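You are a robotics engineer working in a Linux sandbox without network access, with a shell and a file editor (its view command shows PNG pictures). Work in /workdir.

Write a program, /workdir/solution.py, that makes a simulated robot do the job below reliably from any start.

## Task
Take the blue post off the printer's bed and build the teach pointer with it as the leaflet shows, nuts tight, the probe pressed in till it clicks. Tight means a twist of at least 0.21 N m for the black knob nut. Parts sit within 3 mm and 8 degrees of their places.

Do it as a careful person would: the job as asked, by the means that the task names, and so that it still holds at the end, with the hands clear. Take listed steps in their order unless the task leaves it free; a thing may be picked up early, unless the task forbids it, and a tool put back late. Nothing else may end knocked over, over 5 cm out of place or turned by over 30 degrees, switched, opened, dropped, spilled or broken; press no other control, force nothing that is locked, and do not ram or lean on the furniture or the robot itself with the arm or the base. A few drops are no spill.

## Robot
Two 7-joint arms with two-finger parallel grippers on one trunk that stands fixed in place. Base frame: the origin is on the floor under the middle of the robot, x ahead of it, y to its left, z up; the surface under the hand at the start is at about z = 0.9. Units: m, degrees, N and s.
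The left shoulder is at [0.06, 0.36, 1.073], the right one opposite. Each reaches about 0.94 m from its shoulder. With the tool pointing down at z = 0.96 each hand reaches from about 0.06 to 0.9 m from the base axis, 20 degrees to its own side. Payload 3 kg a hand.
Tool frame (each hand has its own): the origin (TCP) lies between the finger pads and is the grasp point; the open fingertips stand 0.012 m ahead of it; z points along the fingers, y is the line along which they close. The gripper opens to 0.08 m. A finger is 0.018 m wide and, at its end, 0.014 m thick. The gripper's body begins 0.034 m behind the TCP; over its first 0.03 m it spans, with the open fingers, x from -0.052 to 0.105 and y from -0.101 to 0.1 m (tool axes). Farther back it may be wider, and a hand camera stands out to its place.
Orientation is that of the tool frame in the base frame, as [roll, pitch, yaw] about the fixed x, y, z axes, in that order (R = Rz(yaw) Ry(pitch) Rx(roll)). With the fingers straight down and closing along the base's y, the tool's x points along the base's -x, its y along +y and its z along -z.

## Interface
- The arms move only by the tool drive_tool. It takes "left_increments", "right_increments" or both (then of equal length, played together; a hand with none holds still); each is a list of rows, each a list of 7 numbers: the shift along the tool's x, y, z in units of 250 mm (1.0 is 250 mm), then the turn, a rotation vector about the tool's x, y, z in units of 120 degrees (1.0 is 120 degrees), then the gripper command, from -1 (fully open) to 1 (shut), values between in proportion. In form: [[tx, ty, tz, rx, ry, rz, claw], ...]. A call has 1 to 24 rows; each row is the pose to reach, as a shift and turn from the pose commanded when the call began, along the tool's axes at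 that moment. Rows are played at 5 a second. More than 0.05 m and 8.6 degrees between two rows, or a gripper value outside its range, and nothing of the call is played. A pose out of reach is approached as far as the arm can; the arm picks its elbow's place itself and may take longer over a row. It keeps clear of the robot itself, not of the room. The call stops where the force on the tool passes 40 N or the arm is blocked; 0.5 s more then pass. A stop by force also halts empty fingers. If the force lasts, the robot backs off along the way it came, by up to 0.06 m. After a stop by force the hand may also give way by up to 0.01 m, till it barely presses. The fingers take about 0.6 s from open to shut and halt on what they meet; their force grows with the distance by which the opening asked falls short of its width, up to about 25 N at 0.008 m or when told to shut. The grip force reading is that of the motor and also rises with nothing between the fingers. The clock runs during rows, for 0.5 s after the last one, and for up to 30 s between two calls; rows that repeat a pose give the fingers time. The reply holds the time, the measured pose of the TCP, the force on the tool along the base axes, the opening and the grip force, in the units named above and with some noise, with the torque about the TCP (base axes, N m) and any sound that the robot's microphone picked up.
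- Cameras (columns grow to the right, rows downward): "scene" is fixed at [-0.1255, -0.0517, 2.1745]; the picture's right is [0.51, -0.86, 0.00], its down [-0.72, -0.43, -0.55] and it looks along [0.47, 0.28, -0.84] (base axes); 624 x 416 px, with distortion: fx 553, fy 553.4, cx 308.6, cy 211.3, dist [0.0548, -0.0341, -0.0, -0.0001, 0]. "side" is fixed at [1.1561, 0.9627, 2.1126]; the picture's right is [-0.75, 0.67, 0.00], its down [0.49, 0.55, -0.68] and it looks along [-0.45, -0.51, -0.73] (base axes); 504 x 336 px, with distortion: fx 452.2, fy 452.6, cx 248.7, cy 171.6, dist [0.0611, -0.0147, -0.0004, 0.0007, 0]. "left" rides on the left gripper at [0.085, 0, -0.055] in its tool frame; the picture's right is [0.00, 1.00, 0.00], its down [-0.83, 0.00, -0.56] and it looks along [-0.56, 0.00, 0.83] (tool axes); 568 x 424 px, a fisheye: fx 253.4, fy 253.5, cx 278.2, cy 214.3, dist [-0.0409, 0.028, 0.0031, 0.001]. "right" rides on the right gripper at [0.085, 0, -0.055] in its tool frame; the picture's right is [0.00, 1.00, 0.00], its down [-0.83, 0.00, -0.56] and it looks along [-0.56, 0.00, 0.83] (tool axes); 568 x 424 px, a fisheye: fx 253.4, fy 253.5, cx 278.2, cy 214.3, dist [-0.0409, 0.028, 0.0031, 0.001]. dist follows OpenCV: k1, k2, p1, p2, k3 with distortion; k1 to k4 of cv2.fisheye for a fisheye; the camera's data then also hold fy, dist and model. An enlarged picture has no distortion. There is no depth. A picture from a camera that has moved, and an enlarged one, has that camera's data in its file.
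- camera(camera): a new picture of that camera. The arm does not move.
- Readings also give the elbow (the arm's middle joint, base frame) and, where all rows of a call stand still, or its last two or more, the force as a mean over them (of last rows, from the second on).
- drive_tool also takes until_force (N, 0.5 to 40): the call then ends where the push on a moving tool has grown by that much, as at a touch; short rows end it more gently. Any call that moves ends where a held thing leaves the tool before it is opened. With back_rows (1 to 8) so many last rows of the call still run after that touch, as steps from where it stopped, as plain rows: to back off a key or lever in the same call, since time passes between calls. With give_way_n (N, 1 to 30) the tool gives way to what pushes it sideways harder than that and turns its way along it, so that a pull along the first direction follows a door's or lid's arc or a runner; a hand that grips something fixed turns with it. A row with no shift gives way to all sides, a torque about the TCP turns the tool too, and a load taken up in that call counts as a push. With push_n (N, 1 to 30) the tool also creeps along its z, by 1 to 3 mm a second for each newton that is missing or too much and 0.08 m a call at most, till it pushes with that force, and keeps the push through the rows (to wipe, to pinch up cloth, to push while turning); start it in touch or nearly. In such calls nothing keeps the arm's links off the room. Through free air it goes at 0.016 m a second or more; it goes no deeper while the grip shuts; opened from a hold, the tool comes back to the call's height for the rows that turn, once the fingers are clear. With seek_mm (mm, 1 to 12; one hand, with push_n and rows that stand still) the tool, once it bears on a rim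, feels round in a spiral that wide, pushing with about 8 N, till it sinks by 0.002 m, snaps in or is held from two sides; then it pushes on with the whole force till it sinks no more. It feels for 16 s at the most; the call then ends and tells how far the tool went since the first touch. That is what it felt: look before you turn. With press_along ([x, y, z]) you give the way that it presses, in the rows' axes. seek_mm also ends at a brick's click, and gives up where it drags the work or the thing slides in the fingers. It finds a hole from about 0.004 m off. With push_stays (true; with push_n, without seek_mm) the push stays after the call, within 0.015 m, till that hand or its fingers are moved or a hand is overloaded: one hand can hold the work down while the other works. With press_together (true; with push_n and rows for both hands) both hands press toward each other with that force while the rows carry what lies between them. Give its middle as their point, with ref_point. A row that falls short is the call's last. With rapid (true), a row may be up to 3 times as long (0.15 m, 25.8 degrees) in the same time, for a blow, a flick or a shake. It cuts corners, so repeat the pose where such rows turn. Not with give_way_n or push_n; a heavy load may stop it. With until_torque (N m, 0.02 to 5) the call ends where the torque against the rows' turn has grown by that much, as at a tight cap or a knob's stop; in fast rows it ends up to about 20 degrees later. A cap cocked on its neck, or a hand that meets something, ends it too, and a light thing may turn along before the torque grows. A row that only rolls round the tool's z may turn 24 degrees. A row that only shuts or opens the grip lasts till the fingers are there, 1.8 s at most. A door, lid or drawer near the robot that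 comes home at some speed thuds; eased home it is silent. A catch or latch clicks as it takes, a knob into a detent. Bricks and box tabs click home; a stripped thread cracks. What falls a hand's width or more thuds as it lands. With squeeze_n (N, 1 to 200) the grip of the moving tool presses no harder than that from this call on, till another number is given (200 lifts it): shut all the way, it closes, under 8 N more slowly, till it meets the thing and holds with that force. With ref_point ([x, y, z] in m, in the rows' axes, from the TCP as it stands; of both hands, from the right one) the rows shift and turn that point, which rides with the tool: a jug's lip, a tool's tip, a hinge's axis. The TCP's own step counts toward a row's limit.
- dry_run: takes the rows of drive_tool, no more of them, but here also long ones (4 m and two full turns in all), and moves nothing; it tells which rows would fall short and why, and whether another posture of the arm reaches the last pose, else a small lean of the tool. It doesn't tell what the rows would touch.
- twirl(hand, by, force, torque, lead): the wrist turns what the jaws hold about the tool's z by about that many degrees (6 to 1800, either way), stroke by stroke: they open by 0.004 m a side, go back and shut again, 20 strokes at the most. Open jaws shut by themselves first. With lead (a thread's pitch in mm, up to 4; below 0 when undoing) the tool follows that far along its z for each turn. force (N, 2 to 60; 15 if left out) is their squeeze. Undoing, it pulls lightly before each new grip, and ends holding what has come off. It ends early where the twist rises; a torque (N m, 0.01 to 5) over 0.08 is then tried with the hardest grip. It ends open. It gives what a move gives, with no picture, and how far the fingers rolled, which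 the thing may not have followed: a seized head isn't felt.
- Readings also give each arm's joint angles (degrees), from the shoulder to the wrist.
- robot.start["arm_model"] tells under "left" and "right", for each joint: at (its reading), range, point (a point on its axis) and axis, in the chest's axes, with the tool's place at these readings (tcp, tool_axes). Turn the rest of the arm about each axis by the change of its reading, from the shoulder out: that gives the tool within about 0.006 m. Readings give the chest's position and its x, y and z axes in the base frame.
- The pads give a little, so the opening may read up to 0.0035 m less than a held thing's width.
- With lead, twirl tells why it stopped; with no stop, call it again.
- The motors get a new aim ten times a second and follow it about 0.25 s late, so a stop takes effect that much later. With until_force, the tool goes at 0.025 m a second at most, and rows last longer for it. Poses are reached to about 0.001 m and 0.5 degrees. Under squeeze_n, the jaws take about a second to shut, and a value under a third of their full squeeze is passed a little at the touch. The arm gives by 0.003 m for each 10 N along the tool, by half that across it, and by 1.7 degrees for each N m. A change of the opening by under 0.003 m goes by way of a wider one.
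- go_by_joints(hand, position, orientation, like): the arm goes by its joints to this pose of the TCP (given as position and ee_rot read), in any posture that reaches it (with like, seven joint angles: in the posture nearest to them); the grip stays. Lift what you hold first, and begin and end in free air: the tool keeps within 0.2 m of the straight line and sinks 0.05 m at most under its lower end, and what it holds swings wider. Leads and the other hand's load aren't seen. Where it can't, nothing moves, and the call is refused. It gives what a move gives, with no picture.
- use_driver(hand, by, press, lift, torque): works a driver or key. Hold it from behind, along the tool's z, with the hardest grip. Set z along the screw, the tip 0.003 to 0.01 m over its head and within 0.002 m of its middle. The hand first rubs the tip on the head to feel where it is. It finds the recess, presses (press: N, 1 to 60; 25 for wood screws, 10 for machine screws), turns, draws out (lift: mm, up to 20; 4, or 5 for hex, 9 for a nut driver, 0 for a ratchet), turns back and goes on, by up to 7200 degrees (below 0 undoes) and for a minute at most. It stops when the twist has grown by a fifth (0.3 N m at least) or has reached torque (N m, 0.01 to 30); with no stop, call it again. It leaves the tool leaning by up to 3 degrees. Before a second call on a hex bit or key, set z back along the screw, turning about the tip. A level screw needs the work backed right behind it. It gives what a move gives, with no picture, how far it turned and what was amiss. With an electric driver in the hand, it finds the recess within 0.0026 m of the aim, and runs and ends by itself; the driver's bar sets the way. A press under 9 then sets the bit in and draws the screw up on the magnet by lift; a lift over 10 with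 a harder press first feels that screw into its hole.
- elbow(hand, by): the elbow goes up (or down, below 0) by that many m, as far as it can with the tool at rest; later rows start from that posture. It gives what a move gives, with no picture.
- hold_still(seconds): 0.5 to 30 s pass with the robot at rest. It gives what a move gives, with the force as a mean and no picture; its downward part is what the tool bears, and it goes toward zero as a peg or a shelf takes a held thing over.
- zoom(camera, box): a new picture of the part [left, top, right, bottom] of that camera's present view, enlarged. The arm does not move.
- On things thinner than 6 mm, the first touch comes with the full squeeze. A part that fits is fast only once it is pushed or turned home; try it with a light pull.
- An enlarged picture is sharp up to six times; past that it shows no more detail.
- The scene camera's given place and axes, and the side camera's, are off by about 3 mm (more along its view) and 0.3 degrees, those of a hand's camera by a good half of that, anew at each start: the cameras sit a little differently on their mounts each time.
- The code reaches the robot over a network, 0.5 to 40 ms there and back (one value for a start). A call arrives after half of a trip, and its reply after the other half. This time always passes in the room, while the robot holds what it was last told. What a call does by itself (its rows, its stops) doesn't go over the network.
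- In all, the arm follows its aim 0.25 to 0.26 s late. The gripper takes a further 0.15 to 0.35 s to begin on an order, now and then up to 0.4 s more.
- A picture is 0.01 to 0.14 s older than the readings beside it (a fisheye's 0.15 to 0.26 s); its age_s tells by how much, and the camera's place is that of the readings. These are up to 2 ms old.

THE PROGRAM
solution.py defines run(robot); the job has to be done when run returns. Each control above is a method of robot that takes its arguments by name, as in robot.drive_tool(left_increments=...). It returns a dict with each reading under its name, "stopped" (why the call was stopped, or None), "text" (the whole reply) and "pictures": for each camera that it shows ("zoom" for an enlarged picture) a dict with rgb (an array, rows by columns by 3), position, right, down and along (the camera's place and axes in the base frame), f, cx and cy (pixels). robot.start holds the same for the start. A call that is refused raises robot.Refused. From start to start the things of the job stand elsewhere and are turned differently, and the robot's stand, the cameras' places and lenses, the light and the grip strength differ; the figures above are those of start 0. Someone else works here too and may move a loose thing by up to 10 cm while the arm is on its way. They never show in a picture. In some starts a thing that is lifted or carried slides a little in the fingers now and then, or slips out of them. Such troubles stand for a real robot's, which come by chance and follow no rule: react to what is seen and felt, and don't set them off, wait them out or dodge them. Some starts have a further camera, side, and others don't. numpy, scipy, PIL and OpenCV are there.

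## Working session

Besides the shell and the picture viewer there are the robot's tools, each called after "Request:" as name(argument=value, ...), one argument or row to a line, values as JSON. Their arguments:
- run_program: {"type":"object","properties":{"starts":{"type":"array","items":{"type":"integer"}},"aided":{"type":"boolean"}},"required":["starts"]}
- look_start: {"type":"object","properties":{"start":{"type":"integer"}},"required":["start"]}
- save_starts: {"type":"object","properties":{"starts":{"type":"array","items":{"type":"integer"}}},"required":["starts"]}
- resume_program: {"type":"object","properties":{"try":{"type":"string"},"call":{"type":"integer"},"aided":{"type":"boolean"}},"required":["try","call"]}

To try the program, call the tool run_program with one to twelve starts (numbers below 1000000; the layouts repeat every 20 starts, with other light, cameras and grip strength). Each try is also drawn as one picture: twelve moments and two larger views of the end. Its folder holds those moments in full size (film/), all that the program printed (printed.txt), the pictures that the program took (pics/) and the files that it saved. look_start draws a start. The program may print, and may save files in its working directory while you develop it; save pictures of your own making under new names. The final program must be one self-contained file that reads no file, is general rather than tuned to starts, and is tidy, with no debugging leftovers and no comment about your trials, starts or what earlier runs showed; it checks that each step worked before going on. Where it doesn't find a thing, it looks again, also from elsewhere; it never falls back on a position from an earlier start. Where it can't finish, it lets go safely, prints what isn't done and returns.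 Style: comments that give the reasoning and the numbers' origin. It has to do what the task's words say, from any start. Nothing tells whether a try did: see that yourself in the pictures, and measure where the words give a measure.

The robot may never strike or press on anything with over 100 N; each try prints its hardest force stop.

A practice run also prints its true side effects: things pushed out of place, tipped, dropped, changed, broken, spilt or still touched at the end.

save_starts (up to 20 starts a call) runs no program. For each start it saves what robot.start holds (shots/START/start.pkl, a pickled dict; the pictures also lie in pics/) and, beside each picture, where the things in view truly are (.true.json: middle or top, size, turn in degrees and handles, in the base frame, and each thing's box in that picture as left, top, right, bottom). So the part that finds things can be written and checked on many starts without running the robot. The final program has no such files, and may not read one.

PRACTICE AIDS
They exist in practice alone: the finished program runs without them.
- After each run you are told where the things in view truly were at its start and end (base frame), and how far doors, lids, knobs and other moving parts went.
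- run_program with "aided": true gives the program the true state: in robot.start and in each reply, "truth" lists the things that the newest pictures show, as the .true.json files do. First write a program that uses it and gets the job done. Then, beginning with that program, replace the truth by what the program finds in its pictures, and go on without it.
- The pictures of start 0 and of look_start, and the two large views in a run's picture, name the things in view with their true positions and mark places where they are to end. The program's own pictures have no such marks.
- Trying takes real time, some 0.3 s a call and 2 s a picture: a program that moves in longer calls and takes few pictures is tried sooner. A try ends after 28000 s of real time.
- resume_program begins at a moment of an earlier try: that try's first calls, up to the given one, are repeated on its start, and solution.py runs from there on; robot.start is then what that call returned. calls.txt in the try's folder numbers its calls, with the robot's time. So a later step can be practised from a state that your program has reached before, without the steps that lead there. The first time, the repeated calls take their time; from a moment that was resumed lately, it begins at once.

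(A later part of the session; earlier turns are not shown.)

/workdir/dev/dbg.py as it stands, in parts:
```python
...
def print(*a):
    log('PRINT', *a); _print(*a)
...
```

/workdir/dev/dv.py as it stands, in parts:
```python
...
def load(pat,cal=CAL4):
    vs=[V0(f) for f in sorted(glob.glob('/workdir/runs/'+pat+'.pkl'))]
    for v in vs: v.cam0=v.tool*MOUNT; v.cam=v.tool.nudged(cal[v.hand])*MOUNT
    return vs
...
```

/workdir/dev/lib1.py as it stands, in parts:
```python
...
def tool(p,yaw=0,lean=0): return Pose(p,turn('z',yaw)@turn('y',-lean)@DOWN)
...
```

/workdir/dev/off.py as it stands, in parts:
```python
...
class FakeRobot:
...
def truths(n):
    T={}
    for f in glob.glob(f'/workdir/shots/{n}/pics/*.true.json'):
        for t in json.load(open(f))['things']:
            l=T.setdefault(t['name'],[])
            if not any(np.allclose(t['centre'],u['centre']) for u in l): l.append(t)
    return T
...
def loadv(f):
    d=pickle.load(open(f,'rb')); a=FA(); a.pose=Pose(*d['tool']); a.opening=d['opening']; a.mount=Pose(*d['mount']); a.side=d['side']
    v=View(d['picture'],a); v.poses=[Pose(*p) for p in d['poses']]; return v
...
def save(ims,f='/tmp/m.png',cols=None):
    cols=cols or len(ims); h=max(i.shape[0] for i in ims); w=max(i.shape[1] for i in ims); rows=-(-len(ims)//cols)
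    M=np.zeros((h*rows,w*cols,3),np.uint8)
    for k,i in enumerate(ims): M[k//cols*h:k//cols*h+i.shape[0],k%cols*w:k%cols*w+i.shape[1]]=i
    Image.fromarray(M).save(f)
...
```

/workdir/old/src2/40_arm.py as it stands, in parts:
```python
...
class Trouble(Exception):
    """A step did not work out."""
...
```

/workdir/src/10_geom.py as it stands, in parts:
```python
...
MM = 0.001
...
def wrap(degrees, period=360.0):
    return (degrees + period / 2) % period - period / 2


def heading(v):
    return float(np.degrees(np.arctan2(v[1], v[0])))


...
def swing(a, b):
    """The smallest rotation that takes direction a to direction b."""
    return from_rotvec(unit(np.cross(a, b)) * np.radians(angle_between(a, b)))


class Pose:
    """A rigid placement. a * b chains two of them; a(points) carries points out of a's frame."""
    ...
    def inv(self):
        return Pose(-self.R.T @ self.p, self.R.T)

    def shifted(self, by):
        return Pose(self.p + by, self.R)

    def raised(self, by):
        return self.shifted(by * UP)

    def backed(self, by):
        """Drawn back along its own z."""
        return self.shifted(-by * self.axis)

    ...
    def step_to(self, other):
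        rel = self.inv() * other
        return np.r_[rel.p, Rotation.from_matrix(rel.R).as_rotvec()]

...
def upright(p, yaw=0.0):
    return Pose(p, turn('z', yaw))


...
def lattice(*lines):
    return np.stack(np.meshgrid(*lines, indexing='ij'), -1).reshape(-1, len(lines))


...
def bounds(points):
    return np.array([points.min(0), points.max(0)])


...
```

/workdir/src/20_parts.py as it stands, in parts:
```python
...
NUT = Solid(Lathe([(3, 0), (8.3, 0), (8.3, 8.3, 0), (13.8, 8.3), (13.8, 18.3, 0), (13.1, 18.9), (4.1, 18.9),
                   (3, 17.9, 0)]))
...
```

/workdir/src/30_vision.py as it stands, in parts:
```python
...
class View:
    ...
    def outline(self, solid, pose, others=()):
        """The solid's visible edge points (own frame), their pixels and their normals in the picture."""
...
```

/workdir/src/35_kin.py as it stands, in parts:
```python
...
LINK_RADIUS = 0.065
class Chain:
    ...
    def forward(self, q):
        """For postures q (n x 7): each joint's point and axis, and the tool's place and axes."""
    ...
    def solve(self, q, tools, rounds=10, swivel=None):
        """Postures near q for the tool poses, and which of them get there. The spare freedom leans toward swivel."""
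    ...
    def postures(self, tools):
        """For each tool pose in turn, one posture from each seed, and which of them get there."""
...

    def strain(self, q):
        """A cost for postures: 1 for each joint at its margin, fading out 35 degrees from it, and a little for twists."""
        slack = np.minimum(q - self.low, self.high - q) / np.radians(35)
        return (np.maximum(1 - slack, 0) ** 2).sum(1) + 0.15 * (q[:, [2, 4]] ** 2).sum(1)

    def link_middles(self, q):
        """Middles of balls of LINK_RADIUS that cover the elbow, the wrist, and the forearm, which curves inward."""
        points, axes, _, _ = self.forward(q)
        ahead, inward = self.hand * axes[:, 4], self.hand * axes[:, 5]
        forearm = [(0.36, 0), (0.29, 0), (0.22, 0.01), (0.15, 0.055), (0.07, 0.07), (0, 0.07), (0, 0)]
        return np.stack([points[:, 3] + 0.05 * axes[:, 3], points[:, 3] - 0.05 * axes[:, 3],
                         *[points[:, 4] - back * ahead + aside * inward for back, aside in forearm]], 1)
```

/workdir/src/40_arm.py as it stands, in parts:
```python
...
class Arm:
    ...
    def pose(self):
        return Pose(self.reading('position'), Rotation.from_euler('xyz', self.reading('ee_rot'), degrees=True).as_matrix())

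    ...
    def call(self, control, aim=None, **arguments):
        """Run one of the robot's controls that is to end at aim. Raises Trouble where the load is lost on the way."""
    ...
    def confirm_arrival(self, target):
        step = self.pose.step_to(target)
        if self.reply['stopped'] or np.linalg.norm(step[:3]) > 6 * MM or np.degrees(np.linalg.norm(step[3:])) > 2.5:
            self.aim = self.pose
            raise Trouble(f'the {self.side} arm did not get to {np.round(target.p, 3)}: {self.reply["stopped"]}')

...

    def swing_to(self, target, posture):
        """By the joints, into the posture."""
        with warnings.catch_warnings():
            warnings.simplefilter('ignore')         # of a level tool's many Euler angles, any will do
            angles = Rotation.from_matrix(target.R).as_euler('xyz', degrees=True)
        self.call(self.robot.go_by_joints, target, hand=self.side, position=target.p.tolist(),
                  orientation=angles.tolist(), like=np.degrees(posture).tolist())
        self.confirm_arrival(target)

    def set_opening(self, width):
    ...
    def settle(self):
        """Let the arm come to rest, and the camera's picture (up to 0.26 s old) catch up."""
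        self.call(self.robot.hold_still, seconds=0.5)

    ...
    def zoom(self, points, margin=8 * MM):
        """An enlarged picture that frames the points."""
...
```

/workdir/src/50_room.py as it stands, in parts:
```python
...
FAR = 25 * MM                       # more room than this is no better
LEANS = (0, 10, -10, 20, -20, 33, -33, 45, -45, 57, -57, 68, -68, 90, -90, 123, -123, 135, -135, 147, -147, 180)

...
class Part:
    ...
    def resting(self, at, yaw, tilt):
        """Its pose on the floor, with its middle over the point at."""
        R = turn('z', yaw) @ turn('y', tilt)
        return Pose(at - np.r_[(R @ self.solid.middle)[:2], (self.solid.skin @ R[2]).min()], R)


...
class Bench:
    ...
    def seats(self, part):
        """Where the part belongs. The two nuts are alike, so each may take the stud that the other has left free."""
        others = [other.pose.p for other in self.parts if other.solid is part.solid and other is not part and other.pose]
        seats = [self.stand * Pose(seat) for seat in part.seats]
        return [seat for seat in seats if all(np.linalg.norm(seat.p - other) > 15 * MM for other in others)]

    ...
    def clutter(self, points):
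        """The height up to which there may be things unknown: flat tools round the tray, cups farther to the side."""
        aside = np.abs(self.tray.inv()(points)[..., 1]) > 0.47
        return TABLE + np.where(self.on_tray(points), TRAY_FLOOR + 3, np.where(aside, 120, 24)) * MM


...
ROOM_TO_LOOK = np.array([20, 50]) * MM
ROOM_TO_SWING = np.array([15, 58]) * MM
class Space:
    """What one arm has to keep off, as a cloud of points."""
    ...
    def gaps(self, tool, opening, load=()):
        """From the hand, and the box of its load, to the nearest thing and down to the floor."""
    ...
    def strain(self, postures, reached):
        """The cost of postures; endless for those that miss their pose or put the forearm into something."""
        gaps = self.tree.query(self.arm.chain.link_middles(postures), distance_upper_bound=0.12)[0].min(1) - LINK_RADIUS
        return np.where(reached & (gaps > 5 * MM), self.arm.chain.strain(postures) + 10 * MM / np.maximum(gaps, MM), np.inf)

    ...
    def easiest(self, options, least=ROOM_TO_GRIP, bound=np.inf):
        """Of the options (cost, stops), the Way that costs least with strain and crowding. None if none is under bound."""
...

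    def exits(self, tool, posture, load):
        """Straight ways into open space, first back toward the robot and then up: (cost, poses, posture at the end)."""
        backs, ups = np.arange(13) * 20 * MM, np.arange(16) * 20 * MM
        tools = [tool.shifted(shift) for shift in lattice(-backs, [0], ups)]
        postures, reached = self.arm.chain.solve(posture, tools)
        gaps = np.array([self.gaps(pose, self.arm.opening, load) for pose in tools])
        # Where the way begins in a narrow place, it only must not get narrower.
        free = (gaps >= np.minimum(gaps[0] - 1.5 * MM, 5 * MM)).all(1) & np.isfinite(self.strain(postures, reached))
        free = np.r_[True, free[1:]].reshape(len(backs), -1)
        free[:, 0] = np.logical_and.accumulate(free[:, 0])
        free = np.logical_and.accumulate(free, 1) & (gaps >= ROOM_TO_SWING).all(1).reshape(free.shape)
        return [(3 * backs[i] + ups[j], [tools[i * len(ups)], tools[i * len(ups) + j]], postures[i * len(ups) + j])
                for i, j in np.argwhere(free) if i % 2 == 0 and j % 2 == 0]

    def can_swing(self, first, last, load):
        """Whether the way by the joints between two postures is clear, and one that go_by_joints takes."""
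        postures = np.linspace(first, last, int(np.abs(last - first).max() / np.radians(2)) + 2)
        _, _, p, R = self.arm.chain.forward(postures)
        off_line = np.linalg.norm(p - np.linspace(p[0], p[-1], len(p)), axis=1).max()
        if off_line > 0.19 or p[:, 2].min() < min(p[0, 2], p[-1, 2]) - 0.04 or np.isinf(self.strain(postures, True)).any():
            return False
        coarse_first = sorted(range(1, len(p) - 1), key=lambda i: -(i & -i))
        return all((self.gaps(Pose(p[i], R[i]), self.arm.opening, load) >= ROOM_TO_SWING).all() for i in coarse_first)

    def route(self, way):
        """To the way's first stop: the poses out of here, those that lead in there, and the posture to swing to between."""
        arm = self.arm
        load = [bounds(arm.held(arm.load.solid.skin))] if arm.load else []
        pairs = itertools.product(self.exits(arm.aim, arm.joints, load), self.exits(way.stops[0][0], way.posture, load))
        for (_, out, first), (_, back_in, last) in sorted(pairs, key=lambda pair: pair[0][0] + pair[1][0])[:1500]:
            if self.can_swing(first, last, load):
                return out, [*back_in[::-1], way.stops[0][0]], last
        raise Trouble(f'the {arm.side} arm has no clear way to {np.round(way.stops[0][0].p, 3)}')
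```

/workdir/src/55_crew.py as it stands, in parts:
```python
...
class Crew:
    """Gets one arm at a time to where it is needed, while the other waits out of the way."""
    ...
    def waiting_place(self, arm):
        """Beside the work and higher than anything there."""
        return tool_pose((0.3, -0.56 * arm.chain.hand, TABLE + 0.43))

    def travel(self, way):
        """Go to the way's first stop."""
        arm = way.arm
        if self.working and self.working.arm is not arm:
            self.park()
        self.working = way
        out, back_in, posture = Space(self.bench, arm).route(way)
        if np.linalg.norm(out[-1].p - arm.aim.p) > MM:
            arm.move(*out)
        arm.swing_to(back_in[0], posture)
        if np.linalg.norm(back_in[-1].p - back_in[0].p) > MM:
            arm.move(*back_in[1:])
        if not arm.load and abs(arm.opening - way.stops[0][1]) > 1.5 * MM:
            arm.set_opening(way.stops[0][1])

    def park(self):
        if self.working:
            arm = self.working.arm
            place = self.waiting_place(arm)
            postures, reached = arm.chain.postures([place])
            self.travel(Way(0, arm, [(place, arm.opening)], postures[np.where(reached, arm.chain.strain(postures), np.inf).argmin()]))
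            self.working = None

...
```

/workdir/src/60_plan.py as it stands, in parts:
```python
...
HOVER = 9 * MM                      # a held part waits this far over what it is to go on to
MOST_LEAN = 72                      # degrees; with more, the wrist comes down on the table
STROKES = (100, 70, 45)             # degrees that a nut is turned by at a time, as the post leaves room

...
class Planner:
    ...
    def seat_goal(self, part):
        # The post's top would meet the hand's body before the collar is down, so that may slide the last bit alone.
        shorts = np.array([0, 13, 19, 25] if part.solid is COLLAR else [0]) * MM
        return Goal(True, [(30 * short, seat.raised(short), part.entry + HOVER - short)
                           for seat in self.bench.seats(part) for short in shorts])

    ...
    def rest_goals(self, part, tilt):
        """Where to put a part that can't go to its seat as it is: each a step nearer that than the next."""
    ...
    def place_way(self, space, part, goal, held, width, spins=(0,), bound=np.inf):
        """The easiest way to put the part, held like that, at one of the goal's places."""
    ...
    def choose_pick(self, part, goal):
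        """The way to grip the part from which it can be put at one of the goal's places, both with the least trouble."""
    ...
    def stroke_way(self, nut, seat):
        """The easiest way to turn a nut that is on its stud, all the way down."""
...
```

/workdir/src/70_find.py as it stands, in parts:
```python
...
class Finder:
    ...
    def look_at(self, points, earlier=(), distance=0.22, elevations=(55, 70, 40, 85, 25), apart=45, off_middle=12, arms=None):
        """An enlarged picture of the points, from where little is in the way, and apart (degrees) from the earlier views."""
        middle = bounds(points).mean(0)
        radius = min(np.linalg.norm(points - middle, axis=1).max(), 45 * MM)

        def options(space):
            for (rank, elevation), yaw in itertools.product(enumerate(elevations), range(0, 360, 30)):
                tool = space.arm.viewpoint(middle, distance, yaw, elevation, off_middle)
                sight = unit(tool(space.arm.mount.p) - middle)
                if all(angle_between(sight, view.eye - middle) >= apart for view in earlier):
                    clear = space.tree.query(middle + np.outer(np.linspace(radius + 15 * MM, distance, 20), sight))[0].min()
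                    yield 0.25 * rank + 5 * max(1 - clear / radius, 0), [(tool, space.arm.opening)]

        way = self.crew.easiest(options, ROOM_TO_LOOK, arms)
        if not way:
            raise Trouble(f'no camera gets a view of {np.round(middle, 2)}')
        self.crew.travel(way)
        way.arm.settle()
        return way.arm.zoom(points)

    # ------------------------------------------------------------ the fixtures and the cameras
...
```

View /workdir/runs/029_start10/film.png

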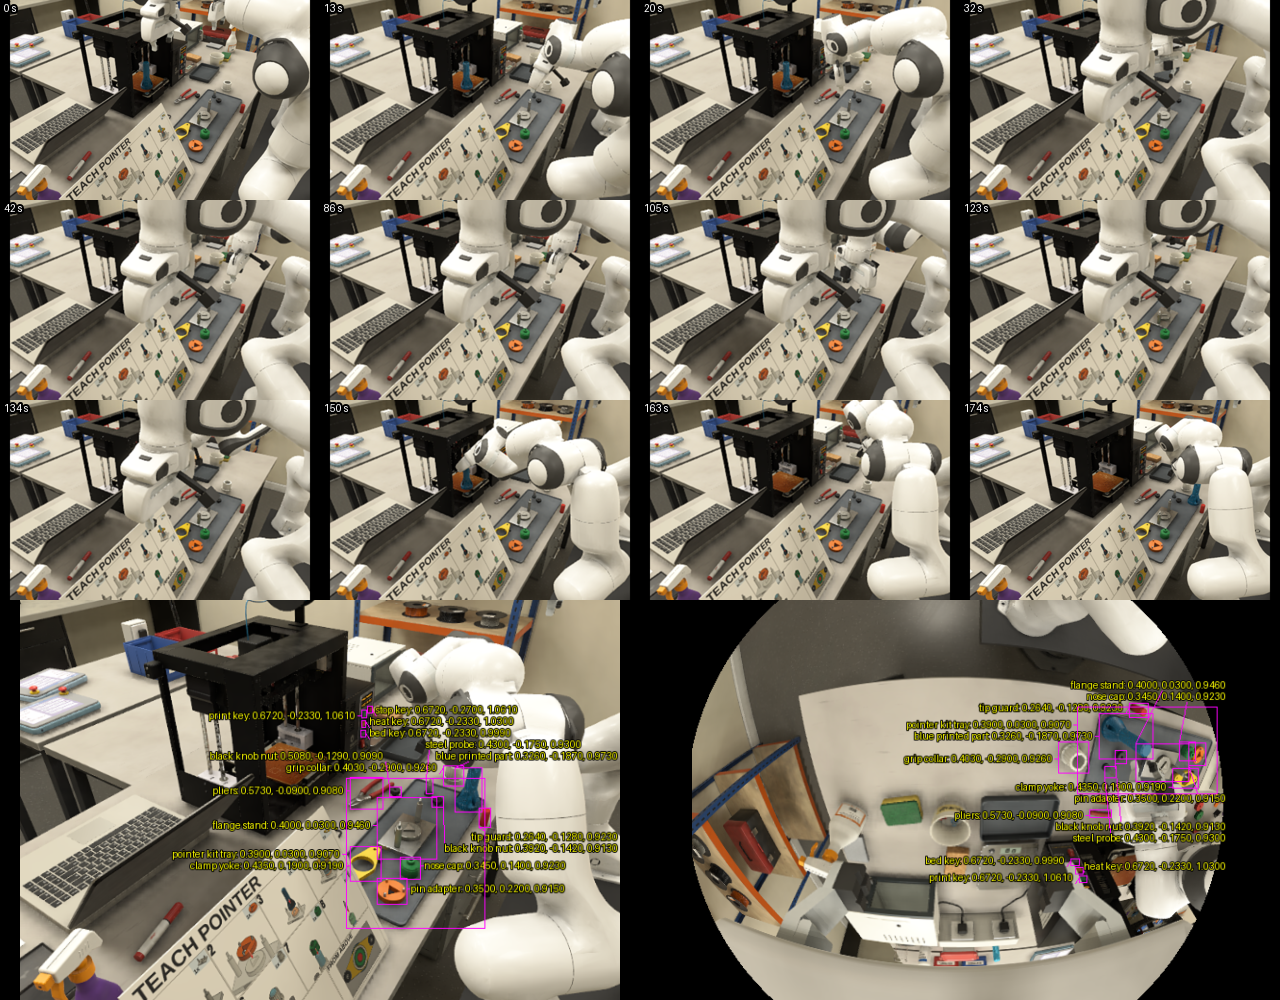

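```bash
cd /workdir; export OMP_NUM_THREADS=1; cat > /tmp/r1.py <<'EOF'
exec(open('dev/off.py').read())
log=lambda *a:None
def setarm(arm,q,opening):
    _,_,p,R=arm.chain.forward(q[None]); t=Pose(p[0],R[0]); arm.reply=dict(arm.reply)
    arm.reply[arm.side+'_position']=t.p; arm.reply[arm.side+'_ee_rot']=Rotation.from_matrix(t.R).as_euler('xyz',degrees=True)
    arm.reply[arm.side+'_joint angles']=np.degrees(q); arm.reply[arm.side+'_gripper_width']=opening; arm.aim=t
def state(n,f):
    d=pickle.load(open(f,'rb')); C=Crew(FakeRobot(n)); B=C.bench
    B.tray,B.stand,B.leaflet,B.bed=[Pose(*p) for p in d['bench']]
    for p,x in zip(B.parts,d['parts']): p.pose=x and Pose(*x)
    return d,C,B
d,C,B=state(10,'runs/029_start10/v022.pkl')
B.parts[1].pose=upright((.326,-.187,.904))
arm=C.arms[0]
t=Pose(*d['tool']).raised(-.025).backed(.045)
q,ok=arm.chain.solve(np.radians([52, 28, 0, 85, 34, 96, -133]),[t]); print(np.degrees(q),ok)
setarm(arm,q[0],.041)
S=Space(B,arm)
t0=time.time(); ex=S.exits(arm.aim,arm.joints,[]); print(len(ex),time.time()-t0)
place=C.waiting_place(arm); postures, reached = arm.chain.postures([place]); pq=postures[np.where(reached, arm.chain.strain(postures), np.inf).argmin()]; print(np.degrees(pq))
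for c,ps,qq in ex[:12]:
    P=np.linspace(qq,pq,60); _,_,p,R=arm.chain.forward(P)
    print(c,np.degrees(qq).round(), np.linalg.norm(p - np.linspace(p[0], p[-1], len(p)), axis=1).max().round(3), (p[:,2].min()-min(p[0,2],p[-1,2])).round(3), np.isinf(S.strain(P,True)).sum(), np.min([S.gaps(Pose(a,b),.041) for a,b in zip(p,R)],0)*1000)
EOF
python3 /tmp/r1.py
```

```text
[[  50.45   32.24   -0.42   77.76   33.57  100.06 -132.55]] [ True]
5 0.06155204772949219
[-39.8  -38.49  -0.   115.72   0.   102.76 -39.78]
0.04 [  50.   31.   -0.   74.   34.  104. -130.] 0.219 0.0 0 [ -6.   136.82]
0.08 [  49.   31.    0.   69.   35.  109. -127.] 0.216 0.0 0 [ -1.98 176.08]
0.12 [  49.   32.    0.   62.   36.  114. -124.] 0.214 0.0 0 [  2.56 215.4 ]
0.16 [  48.   35.    1.   52.   37.  120. -119.] 0.215 0.0 0 [  3.25 254.83]
0.2 [  47.   43.    3.   33.   40.  128. -111.] 0.224 0.0 0 [  0.68 294.65]
```

```bash
cd /workdir; export OMP_NUM_THREADS=1; cat /tmp/t1.py | head -30; cat >> dev/off.py <<'EOF'
log=lambda *a:None
def setarm(arm,q,opening):
    _,_,p,R=arm.chain.forward(q[None]); t=Pose(p[0],R[0]); arm.reply=dict(arm.reply)
    arm.reply[arm.side+'_position']=t.p; arm.reply[arm.side+'_ee_rot']=Rotation.from_matrix(t.R).as_euler('xyz',degrees=True)
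    arm.reply[arm.side+'_joint angles']=np.degrees(q); arm.reply[arm.side+'_gripper_width']=opening; arm.aim=t
def state(run,k):
    n=int(run.split('start')[1])%20; f=f'/workdir/runs/{run}/v{k:03d}.pkl'
    d=pickle.load(open(f,'rb')); C=Crew(FakeRobot(n)); B=C.bench
    B.tray,B.stand,B.leaflet,B.bed=[p and Pose(*p) for p in d['bench']]
    for p,x in zip(B.parts,d['parts']): p.pose=x and Pose(*x)
    v=loadv(f); v.d=d; v.held=d['held'] and Pose(*d['held']); v.load=None if d['load'] is None else B.parts[d['load']]
    return v,C,B
def ov(v,things,gamma=.8,scale=1,others=()):
    im=(255*(v.rgb/255.)**gamma).astype(np.uint8); im=cv2.resize(im,None,fx=scale,fy=scale,interpolation=cv2.INTER_CUBIC)
    cols=[(255,0,255),(0,255,0),(0,255,255),(255,255,0),(255,0,0),(0,90,255)]
    for k,(s,p) in enumerate(things):
        for u in (v.outline(s,p,others)[1]+.5)*scale-.5: cv2.circle(im,(int(u[0]*16),int(u[1]*16)),14,cols[k%6],-1,cv2.LINE_AA,4)
    return im
def small(im,h=400): return cv2.resize(im,None,fx=h/im.shape[0],fy=h/im.shape[0],interpolation=cv2.INTER_AREA)
EOF
cat > dev/show.py <<'EOF'
exec(open('/workdir/dev/off.py').read())
run=sys.argv[1]; ims=[]
for k in sys.argv[2:]:
    v,C,B=state(run,int(k.rstrip('o')))
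    th=([(v.load.solid,v.tool*v.held)] if v.load else [])+[(p.solid,p.pose) for p in B.parts if p.pose]
    im=small(ov(v,th if k.endswith('o') else []),420).copy(); cv2.putText(im,k,(4,16),0,.6,(255,255,0),2); ims.append(im)
save(ims,cols=min(3,len(ims)))
EOF
python3 dev/show.py 029_start1 20o 21 21o 25o 26 26o
```

```text
exec(open('dev/off.py').read())
def centre_on_fingers(view):
    a=view.arm; q,p=best_fit([view],SEAMS,[view.tool],6*MM,1.5*MM,spread(5,5,5),axes=view.tool.R.T)
    a.mount=p.inv()*view.tool*a.mount
    return q
def ov(v,items):
    im=v.rgb.copy()
    for (solid,pose),col in zip(items,[(255,0,255),(0,255,255),(0,255,0),(255,255,0)]*5):
        for u in v.outline(solid,pose)[1]: cv2.circle(im,(int(u[0]*16),int(u[1]*16)),10,col,-1,cv2.LINE_AA,4)
    return im
if __name__=='__main__':
  M=[]
  for n in range(20):
    r=FakeRobot(n)
    for s in ('left','right'):
        a=Arm(r,s); v=View(r.start['pictures'][s],a); q=centre_on_fingers(v); M.append(np.r_[a.mount.p*1000,q])
  M=np.array(M); print(M[6:10],M.mean(0),M.std(0),M.min(0),M.max(0))
  ims=[]
  for n in (0,1,4,11):
    T=truths(n); st=np.array(T['clamp yoke'][0]['centre'][:2])-[.035,.16]; key=np.array(T['print key'][0]['centre'][:2])
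    v=loadv(f'runs/028_start{n}/v001_first.pkl'); centre_on_fingers(v); t=time.time()
    q,tray=best_fit([v],TRAY,[upright([.45,0,TABLE],y) for y in range(-20,21,4)],.2,8*MM,spread(8,8,0,0,3)); print(n,'tray',round(q,2),(tray.p[:2]-st)*1000,round(tray.yaw,2),round(time.time()-t,1),end=' ')
    q,stand=best_fit([v],STAND,[tray*upright([0,0,.004],y) for y in range(-12,13,4)],.04,3*MM,spread(8,8,0,0,3)); print('stand',round(q,2),(stand.p[:2]-st)*1000,round(stand.yaw,2),end=' ')
    q,leaf=best_fit([v],LEAFLET,[tray*upright([0,.32,0],y) for y in range(-12,13,3)],.06,4*MM,spread(8,8,0,0,3)); print('leaf',round(q,2),(leaf([0,.21,0])[:2]-st)*1000,round(leaf.yaw,2),end=' ')
    q,bed=best_fit([v],BED,[tray*upright([.35,0,0],y) for y in range(-9,10,3)],.08,4*MM,spread(8,8,0,0,3)); print('bed',round(q,2),(bed.p[:2]-key)*1000,round(bed.yaw,2),round(time.time()-t,1))
    ims.append(cv2.resize(ov(v,[(TRAY,tray),(STAND,stand),(LEAFLET,leaf),(BED,bed),(TRAY_FITTINGS,tray)]),None,fx=1.5,fy=1.5)[:560])
  save(ims,cols=2)
```

View /tmp/m.png

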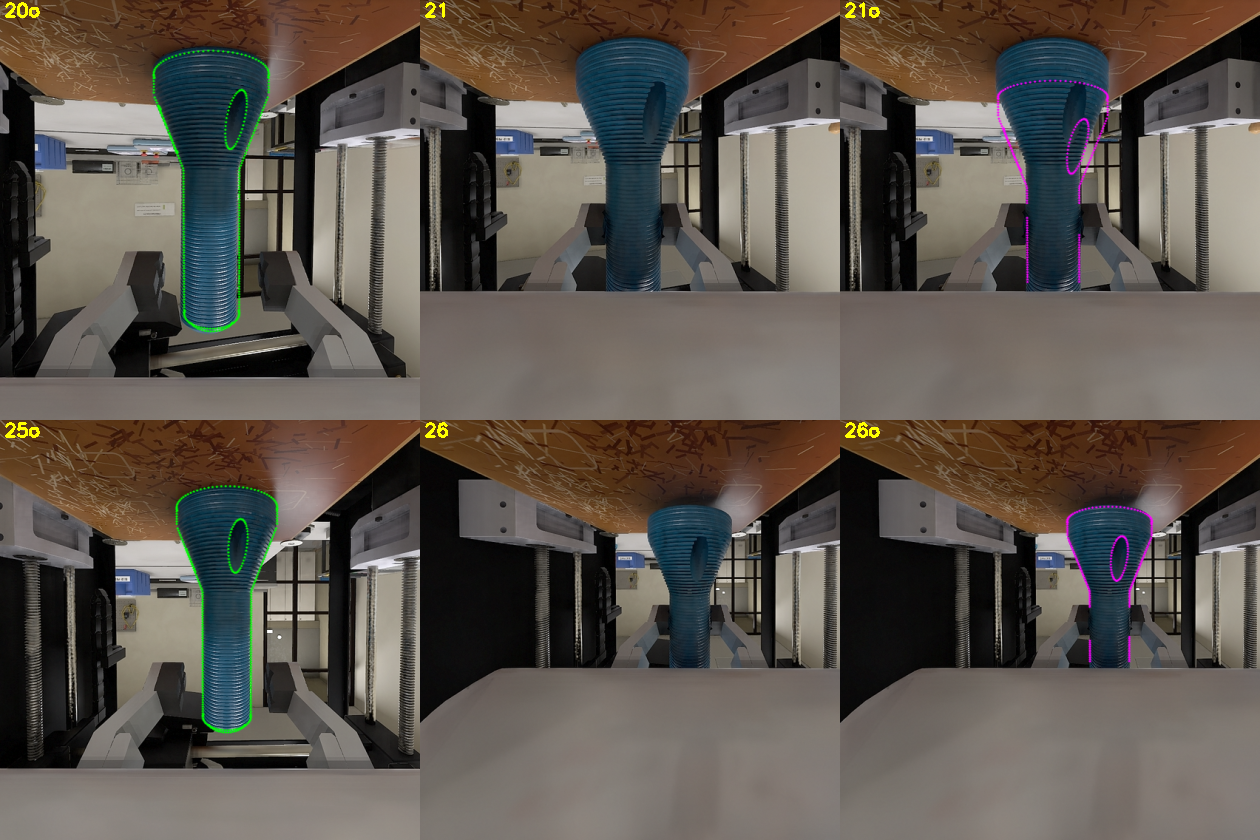

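```bash
cd /workdir; export OMP_NUM_THREADS=1; python3 - <<'EOF'
import re
def sub(f,a,b):
    s=open(f).read(); assert s.count(a)==1,(f,a,s.count(a)); open(f,'w').write(s.replace(a,b))
s=open('src/50_room.py').read()
i=s.index('    def exits(self')
s=s[:i]+'''    def exits(self, tool, posture, load):
        """Straight ways into open space, back toward the robot and then up: (poses, posture at the end), shortest first."""
        backs, ups = np.arange(13) * 20 * MM, np.arange(16) * 20 * MM
        tools = [tool.shifted(shift) for shift in lattice(-backs, [0], ups)]
        postures, reached = self.arm.chain.solve(posture, tools)
        gaps = np.array([self.gaps(pose, self.arm.opening, load) for pose in tools])
        # Where the way begins in a narrow place, it only must not get narrower.
        free = (gaps >= np.minimum(gaps[0] - 1.5 * MM, 5 * MM)).all(1) & np.isfinite(self.strain(postures, reached))
        free = np.r_[True, free[1:]].reshape(len(backs), -1)
        free[:, 0] = np.logical_and.accumulate(free[:, 0])
        free = np.logical_and.accumulate(free, 1) & (gaps >= ROOM_TO_SWING).all(1).reshape(free.shape)
        return [([tools[i * len(ups)], tools[i * len(ups) + j]], postures[i * len(ups) + j])
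                for i, j in sorted(np.argwhere(free), key=lambda cell: 3 * cell[0] + cell[1])]

    def can_swing(self, first, last, load):
        """Whether the way by the joints between two postures is clear."""
        postures = np.linspace(first, last, int(np.abs(last - first).max() / np.radians(2)) + 2)
        _, _, p, R = self.arm.chain.forward(postures)
        coarse_first = sorted(range(1, len(p)), key=lambda i: -(i & -i))
        return np.isfinite(self.strain(postures, True)).all() and all(
            (self.gaps(Pose(p[i], R[i]), self.arm.opening, load) >= ROOM_TO_SWING).all() for i in coarse_first)

    def route(self, way):
        """To the way's first stop: the poses out of here, the postures to swing through, and the poses that lead in there.

        Where no direct swing is clear, the arm is drawn in for it, more and more.
        """
        arm = self.arm
        load = [bounds(arm.held(arm.load.solid.skin))] if arm.load else []
        sides = self.exits(arm.aim, arm.joints, load), self.exits(way.stops[0][0], way.posture, load)
        for share in (0, 0.35, 0.7, 1):
            ends = [((poses, posture, arm.chain.drawn_in(posture, share)) for poses, posture in exits[:30:2] + exits[30::5])
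                    for exits in sides]
            ends = [itertools.islice((end for end in side if self.can_swing(*end[1:], load)), 6) for side in ends]
            for (out, _, first), (back_in, posture, last) in itertools.product(*ends):
                if self.can_swing(first, last, load):
                    return out, [first, last, posture], [*back_in[::-1], way.stops[0][0]]
        raise Trouble(f'the {arm.side} arm has no clear way to {np.round(way.stops[0][0].p, 3)}')
'''
open('src/50_room.py','w').write(s)
sub('src/50_room.py','''        gaps = self.tree.query(self.arm.chain.link_middles(postures), distance_upper_bound=0.12)[0].min(1) - LINK_RADIUS
''','''        middles = self.arm.chain.link_middles(postures)
        to_things = self.tree.query(middles, distance_upper_bound=0.12)[0]
        gaps = np.minimum(to_things, middles[..., 2] - self.bench.clutter(middles)).min(1) - LINK_RADIUS
''')
sub('src/50_room.py','57, -57, 68, -68, 90, -90,','57, -57, 68, -68, 79, -79, 90, -90,')
sub('src/60_plan.py','''MOST_LEAN = 72                      # degrees; with more, the wrist comes down on the table
''','''MOST_LEAN = 95                      # degrees from straight down
''')
sub('src/35_kin.py','''    def strain(self, q):''','''    def drawn_in(self, q, share):
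        """The posture moved by that share toward one with the hand high up and close to the shoulder, fingers down."""
        return q + share * (np.r_[q[0], np.radians([-35, 0, 105, 0, 110]), q[6]] - q)

    def strain(self, q):''')
sub('src/40_arm.py','''    def swing_to(self, target, posture):
        """By the joints, into the posture."""
        with warnings.catch_warnings():
            warnings.simplefilter('ignore')         # of a level tool's many Euler angles, any will do
            angles = Rotation.from_matrix(target.R).as_euler('xyz', degrees=True)
        self.call(self.robot.go_by_joints, target, hand=self.side, position=target.p.tolist(),
                  orientation=angles.tolist(), like=np.degrees(posture).tolist())
        self.confirm_arrival(target)
''','''    def swing(self, postures, last):
        """By the joints, through the postures to the pose last. In pieces of 50 degrees, which keep the tool as near
        to a straight line as go_by_joints demands."""
        steps = [q for a, b in zip([self.joints, *postures], postures) if np.abs(b - a).max() > np.radians(2)
                 for q in np.linspace(a, b, int(np.abs(b - a)[:6].max() / np.radians(50)) + 2)[1:]] or postures[-1:]
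        targets = [Pose(p, R) for p, R in zip(*self.chain.forward(np.array(steps))[2:])]
        for posture, target in zip(steps, targets[:-1] + [last]):
            with warnings.catch_warnings():
                warnings.simplefilter('ignore')     # of a level tool's many Euler angles, any will do
                angles = Rotation.from_matrix(target.R).as_euler('xyz', degrees=True)
            self.call(self.robot.go_by_joints, target, hand=self.side, position=target.p.tolist(),
                      orientation=angles.tolist(), like=np.degrees(posture).tolist())
            self.confirm_arrival(target)
''')
sub('src/55_crew.py','out, back_in, posture = Space','out, postures, back_in = Space')
sub('src/55_crew.py','arm.swing_to(back_in[0], posture)','arm.swing(postures, back_in[0])')
sub('src/70_find.py','''        def options(space):
            for (rank''','''        def options(distance, space):
            for (rank''')
sub('src/70_find.py','''        way = self.crew.easiest(options, ROOM_TO_LOOK, arms)
        if not way:
            raise Trouble(f'no camera gets a view of {np.round(middle, 2)}')
        self.crew.travel(way)
        way.arm.settle()
        return way.arm.zoom(points)
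''','''        for farther in (1, 1.2, 1.45):
            way = self.crew.easiest(functools.partial(options, farther * distance), ROOM_TO_LOOK, arms)
            if way:
                self.crew.travel(way)
                way.arm.settle()
                return way.arm.zoom(points)
        raise Trouble(f'no camera gets a view of {np.round(middle, 2)}')
''')
EOF
cat > dev/plan_test.py <<'EOF'
exec(open('/workdir/dev/off.py').read())
NAMES={'pin adapter':'pin adapter','blue post':'blue printed part','yoke':'clamp yoke','knob nut':'black knob nut','collar':'grip collar','cap':'nose cap','probe':'steel probe','guard':'tip guard'}
def world(n):
    r=FakeRobot(n); C=Crew(r); B=C.bench; T=truths(n)
    st=np.array(T['clamp yoke'][0]['centre'][:2])-[.035,.16]
    B.stand=upright([*st,.904]); B.tray=upright([st[0]-.01,st[1],.9]); B.leaflet=upright([st[0]-.005,st[1]+.295,.9])
    key=np.array(T['print key'][0]['centre'][:2]) if 'print key' in T else st+[.254,-.243]
    B.bed=upright([key[0]+.096,key[1]+.243,.9])
    used={}
    for p in B.parts:
        l=T.get(NAMES[p.name],[]); k=used.get(p.name,0); used[p.name]=k+1
        if k<len(l):
            t=l[k]; p.pose=p.resting(np.array([*t['centre'][:2],t['foot_top_z'][0]]),t['yaw']+90,t['tilt'])
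    for a in C.arms:
        q,ok=a.chain.postures([C.waiting_place(a)]); setarm(a,q[0],.08)
    return r,C,B,st
def desc(way,st):
    t=way.stops[1][0]; return f"{way.arm.side[0]} c{way.cost:.1f} ({(t.p[0]-st[0])*1000:.0f},{(t.p[1]-st[1])*1000:.0f},{(t.p[2]-.904)*1000:.0f}) yaw{wrap(heading(t.R[:,1])-90):.0f} lean{np.degrees(np.arctan2(t.R[2,0],-t.R[2,2]))*-1:.0f}"
NOTES=[]
def fake_travel(C,way):
    arm=way.arm
    if C.working and C.working.arm is not arm: C.park()
    C.working=way; t=time.time()
    try:
        out,qs,bi=Space(C.bench,arm).route(way)
        NOTES.append(('d' if np.abs(qs[1]-qs[2]).max()<1e-6 else 'T')+(f'{time.time()-t:.0f}s' if time.time()-t>1.5 else ''))
    except Trouble as e: NOTES.append('NOROUTE')
    setarm(arm,way.posture,way.stops[0][1])
Crew.travel=fake_travel
def follow(way):
    q=way.arm.chain.solve(way.posture,[way.stops[-1][0]])[0][0]; setarm(way.arm,q,way.stops[-1][1])
def step(C,P,part,goals,st,verbose=True):
    t=time.time(); NOTES.clear()
    for k,goal in enumerate(goals):
        pick=P.choose_pick(part,goal)
        if pick:
            arm=pick.arm; C.travel(pick); follow(pick)
            held=pick.stops[1][0].inv()*part.pose
            arm.load,arm.held,part.pose=part,held,None
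            place=P.place_way(Space(P.bench,pick.arm,part),part,goal,held,pick.stops[2][1],(0,) if goal.is_seat else part.spins)
            if not place: print('   NOPLACE',part.name,desc(pick,st)); arm.load=None; return None
            C.travel(place); arm.load=None; follow(place)
            if verbose: print(f'   {part.name:12s} g{k} {desc(pick,st)} -> {desc(place,st)} {time.time()-t:.1f}s',*NOTES)
            part.pose=place.stops[1][0]*held
            return goal
    print('   FAIL',part.name,((part.pose.p[:2]-st)*1000).round(),round(part.pose.tilt),f'{time.time()-t:.1f}s')
if __name__=='__main__':
  for n in map(int,sys.argv[1:]):
    r,C,B,st=world(n); P=Planner(B,C.arms); print(n,st)
    step(C,P,B.parts[1],P.rest_goals(B.parts[1],0),st)
    for part in B.parts:
        for i in range(4):
            if not part.pose: print('   no truth',part.name); break
            g=step(C,P,part,itertools.chain([P.seat_goal(part)],P.rest_goals(part,part.pose.tilt)),st)
            if not g or g.is_seat: break
        if part.pose:
          seat=min(B.seats(part),key=lambda s:np.linalg.norm(s.p-part.pose.p)); part.pose=seat
          if part.solid is NUT:
            t=time.time(); w=P.stroke_way(part,seat); NOTES.clear()
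            if w: C.travel(w); follow(w)
            print('     stroke',w and desc(w,st),w and round(np.degrees(np.linalg.norm(w.stops[1][0].step_to(w.stops[2][0])[3:]))),f'{time.time()-t:.1f}s',*NOTES)
    sys.stdout.flush()
EOF
(python3 dev/plan_test.py 0 1 2 3 4 5 6 7 8 9 > /tmp/pa.txt 2>&1 &  python3 dev/plan_test.py 10 11 12 13 14 15 16 17 18 19 > /tmp/pb.txt 2>&1; wait) & sleep 400; head -28 /tmp/pa.txt; grep -hE "^[0-9]|FAIL|NO|None|Error|no truth" /tmp/pa.txt /tmp/pb.txt
```

```text
0 [0.35 0.13]
   blue post    g0 r c5.6 (365,39,162) yaw-8 lean57 -> r c3.3 (-45,-164,77) yaw-135 lean57 2.9s T NOROUTE
   pin adapter  g0 r c1.9 (-49,189,16) yaw140 lean10 -> r c1.1 (1,-2,42) yaw120 lean10 5.8s d d
   blue post    g0 r c0.3 (-48,-167,118) yaw-150 lean-0 -> r c0.1 (0,0,156) yaw120 lean0 2.2s d d
   yoke         g1 r c5.3 (35,160,25) yaw90 lean-0 -> r c3.8 (-56,-176,21) yaw-0 lean-5 2.7s d T
   yoke         g0 r c3.3 (-123,-176,18) yaw0 lean7 -> r c0.7 (0,-66,75) yaw90 lean12 0.6s d d
   knob nut     g0 r c3.2 (73,-280,19) yaw94 lean20 -> r c2.0 (3,-60,101) yaw150 lean20 9.0s d d
     stroke r c1.9 (4,-61,98) yaw150 lean33 100 4.0s d
   knob nut     g2 r c4.8 (-133,127,11) yaw161 lean8 -> r c1.9 (-67,-201,20) yaw150 lean-33 6.8s d d
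   knob nut     g0 l c8.4 (-68,-201,21) yaw150 lean-45 -> l c4.8 (2,66,99) yaw-105 lean45 3.5s d d d
     stroke r c2.4 (-4,61,98) yaw150 lean-33 100 4.3s NOROUTE T
   collar       g0 r c1.6 (51,-145,47) yaw78 lean-0 -> r c1.4 (0,0,150) yaw120 lean-0 7.6s T d
   cap          g0 r c2.1 (-35,112,17) yaw63 lean-20 -> r c0.9 (1,1,169) yaw45 lean-20 3.1s d d
   probe        g0 l c0.7 (30,-205,32) yaw-15 lean-0 -> l c0.3 (0,0,213) yaw-30 lean-0 4.2s d d d
   guard        g0 r c1.4 (-87,-91,38) yaw13 lean-0 -> r c1.0 (0,0,229) yaw30 lean-0 4.2s d d d
1 [ 0.35 -0.02]
   blue post    g0 l c7.4 (358,26,159) yaw12 lean57 -> l c4.2 (-41,-188,74) yaw-75 lean57 4.1s T d
   pin adapter  g0 r c1.3 (-50,190,16) yaw125 lean-0 -> r c0.7 (0,0,42) yaw105 lean-0 6.1s T T d
   blue post    g0 l c0.3 (-39,-197,118) yaw-105 lean0 -> l c0.1 (-0,-0,156) yaw-120 lean0 2.6s d T d
   FAIL yoke [ 35. 160.] 0 2.1s
   knob nut     g1 l c2.7 (-96,-232,24) yaw-140 lean-0 -> l c0.4 (-58,-216,24) yaw-120 lean-0 9.9s d d
   knob nut     g0 l c3.3 (-60,-214,23) yaw-45 lean20 -> l c2.5 (-3,60,101) yaw-30 lean20 9.3s T d
     stroke r c2.0 (-3,62,98) yaw135 lean-33 100 3.8s d T
   knob nut     g0 r c3.2 (71,-326,19) yaw159 lean20 -> r c2.7 (3,-60,101) yaw150 lean20 9.3s T d
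     stroke l c2.0 (3,-62,98) yaw-45 lean-33 100 4.3s d T
   collar       g0 l c1.5 (54,-124,50) yaw137 lean10 -> l c1.3 (0,-0,153) yaw150 lean10 5.8s d d
   cap          g0 r c1.7 (-56,110,17) yaw-15 lean10 -> r c0.8 (-1,0,169) yaw-15 lean10 2.9s d T d
   probe        g0 l c0.6 (30,-205,32) yaw-90 lean-0 -> l c0.3 (0,0,213) yaw-90 lean-0 2.9s d T d
0 [0.35 0.13]
   blue post    g0 r c5.6 (365,39,162) yaw-8 lean57 -> r c3.3 (-45,-164,77) yaw-135 lean57 2.9s T NOROUTE
     stroke r c2.4 (-4,61,98) yaw150 lean-33 100 4.3s NOROUTE T
1 [ 0.35 -0.02]
   FAIL yoke [ 35. 160.] 0 2.1s
2 [ 0.4  -0.07]
   knob nut     g0 r c2.9 (110,-65,18) yaw-3 lean-33 -> r c1.3 (-4,63,100) yaw135 lean-33 6.0s d d NOROUTE
3 [0.35 0.08]
4 [0.55 0.03]
   blue post    g0 l c3.3 (296,37,202) yaw-7 lean45 -> l c2.2 (-68,-215,117) yaw-60 lean45 3.7s d NOROUTE
   FAIL knob nut [100.   1.] 12 10.9s
5 [ 0.5  -0.02]
  C.travel(place); arm.load=None; follow(place)
10 [0.4  0.03]
   FAIL yoke [ 35. 160.] 0 1.7s
11 [ 0.4  -0.02]
   FAIL cap [-56. 288.] 0 8.6s
   guard        g0 l c1.9 (106,-76,34) yaw13 lean-20 -> l c1.2 (1,-0,229) yaw-30 lean-20 4.4s d NOROUTE
12 [0.35 0.03]
   pin adapter  g1 r c2.4 (-72,198,16) yaw-163 lean-10 -> r c1.3 (-59,205,16) yaw-135 lean-10 7.1s d NOROUTE
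   pin adapter  g0 r c3.8 (-54,203,14) yaw-45 lean0 -> r c1.6 (-1,5,40) yaw105 lean0 3.0s NOROUTE NOROUTE
   knob nut     g0 l c3.2 (78,34,26) yaw4 lean-45 -> l c1.3 (2,-60,104) yaw-30 lean-45 5.0s NOROUTE NOROUTE
   knob nut     g0 l c6.2 (-133,-119,11) yaw-159 lean-4 -> l c4.1 (-3,63,100) yaw-60 lean45 1.9s d NOROUTE
13 [ 0.5  -0.02]
   FAIL pin adapter [-69. 226.] 0 8.6s
   knob nut     g0 r c6.2 (69,-117,23) yaw23 lean-45 -> r c2.2 (2,-60,101) yaw-30 lean-45 6.1s NOROUTE NOROUTE
   cap          g0 l c1.8 (121,28,15) yaw12 lean-20 -> l c0.9 (1,-0,171) yaw-15 lean-20 2.5s NOROUTE NOROUTE
14 [0.45 0.03]
   pin adapter  g0 r c3.2 (-60,208,14) yaw132 lean-0 -> r c1.5 (-2,4,40) yaw-60 lean-0 2.2s NOROUTE NOROUTE
15 [0.35 0.13]
   FAIL yoke [ 35. 160.] 0 1.9s
   cap          g0 r c1.9 (-55,111,17) yaw-105 lean10 -> r c0.8 (1,1,169) yaw-135 lean10 3.2s d NOROUTE
```

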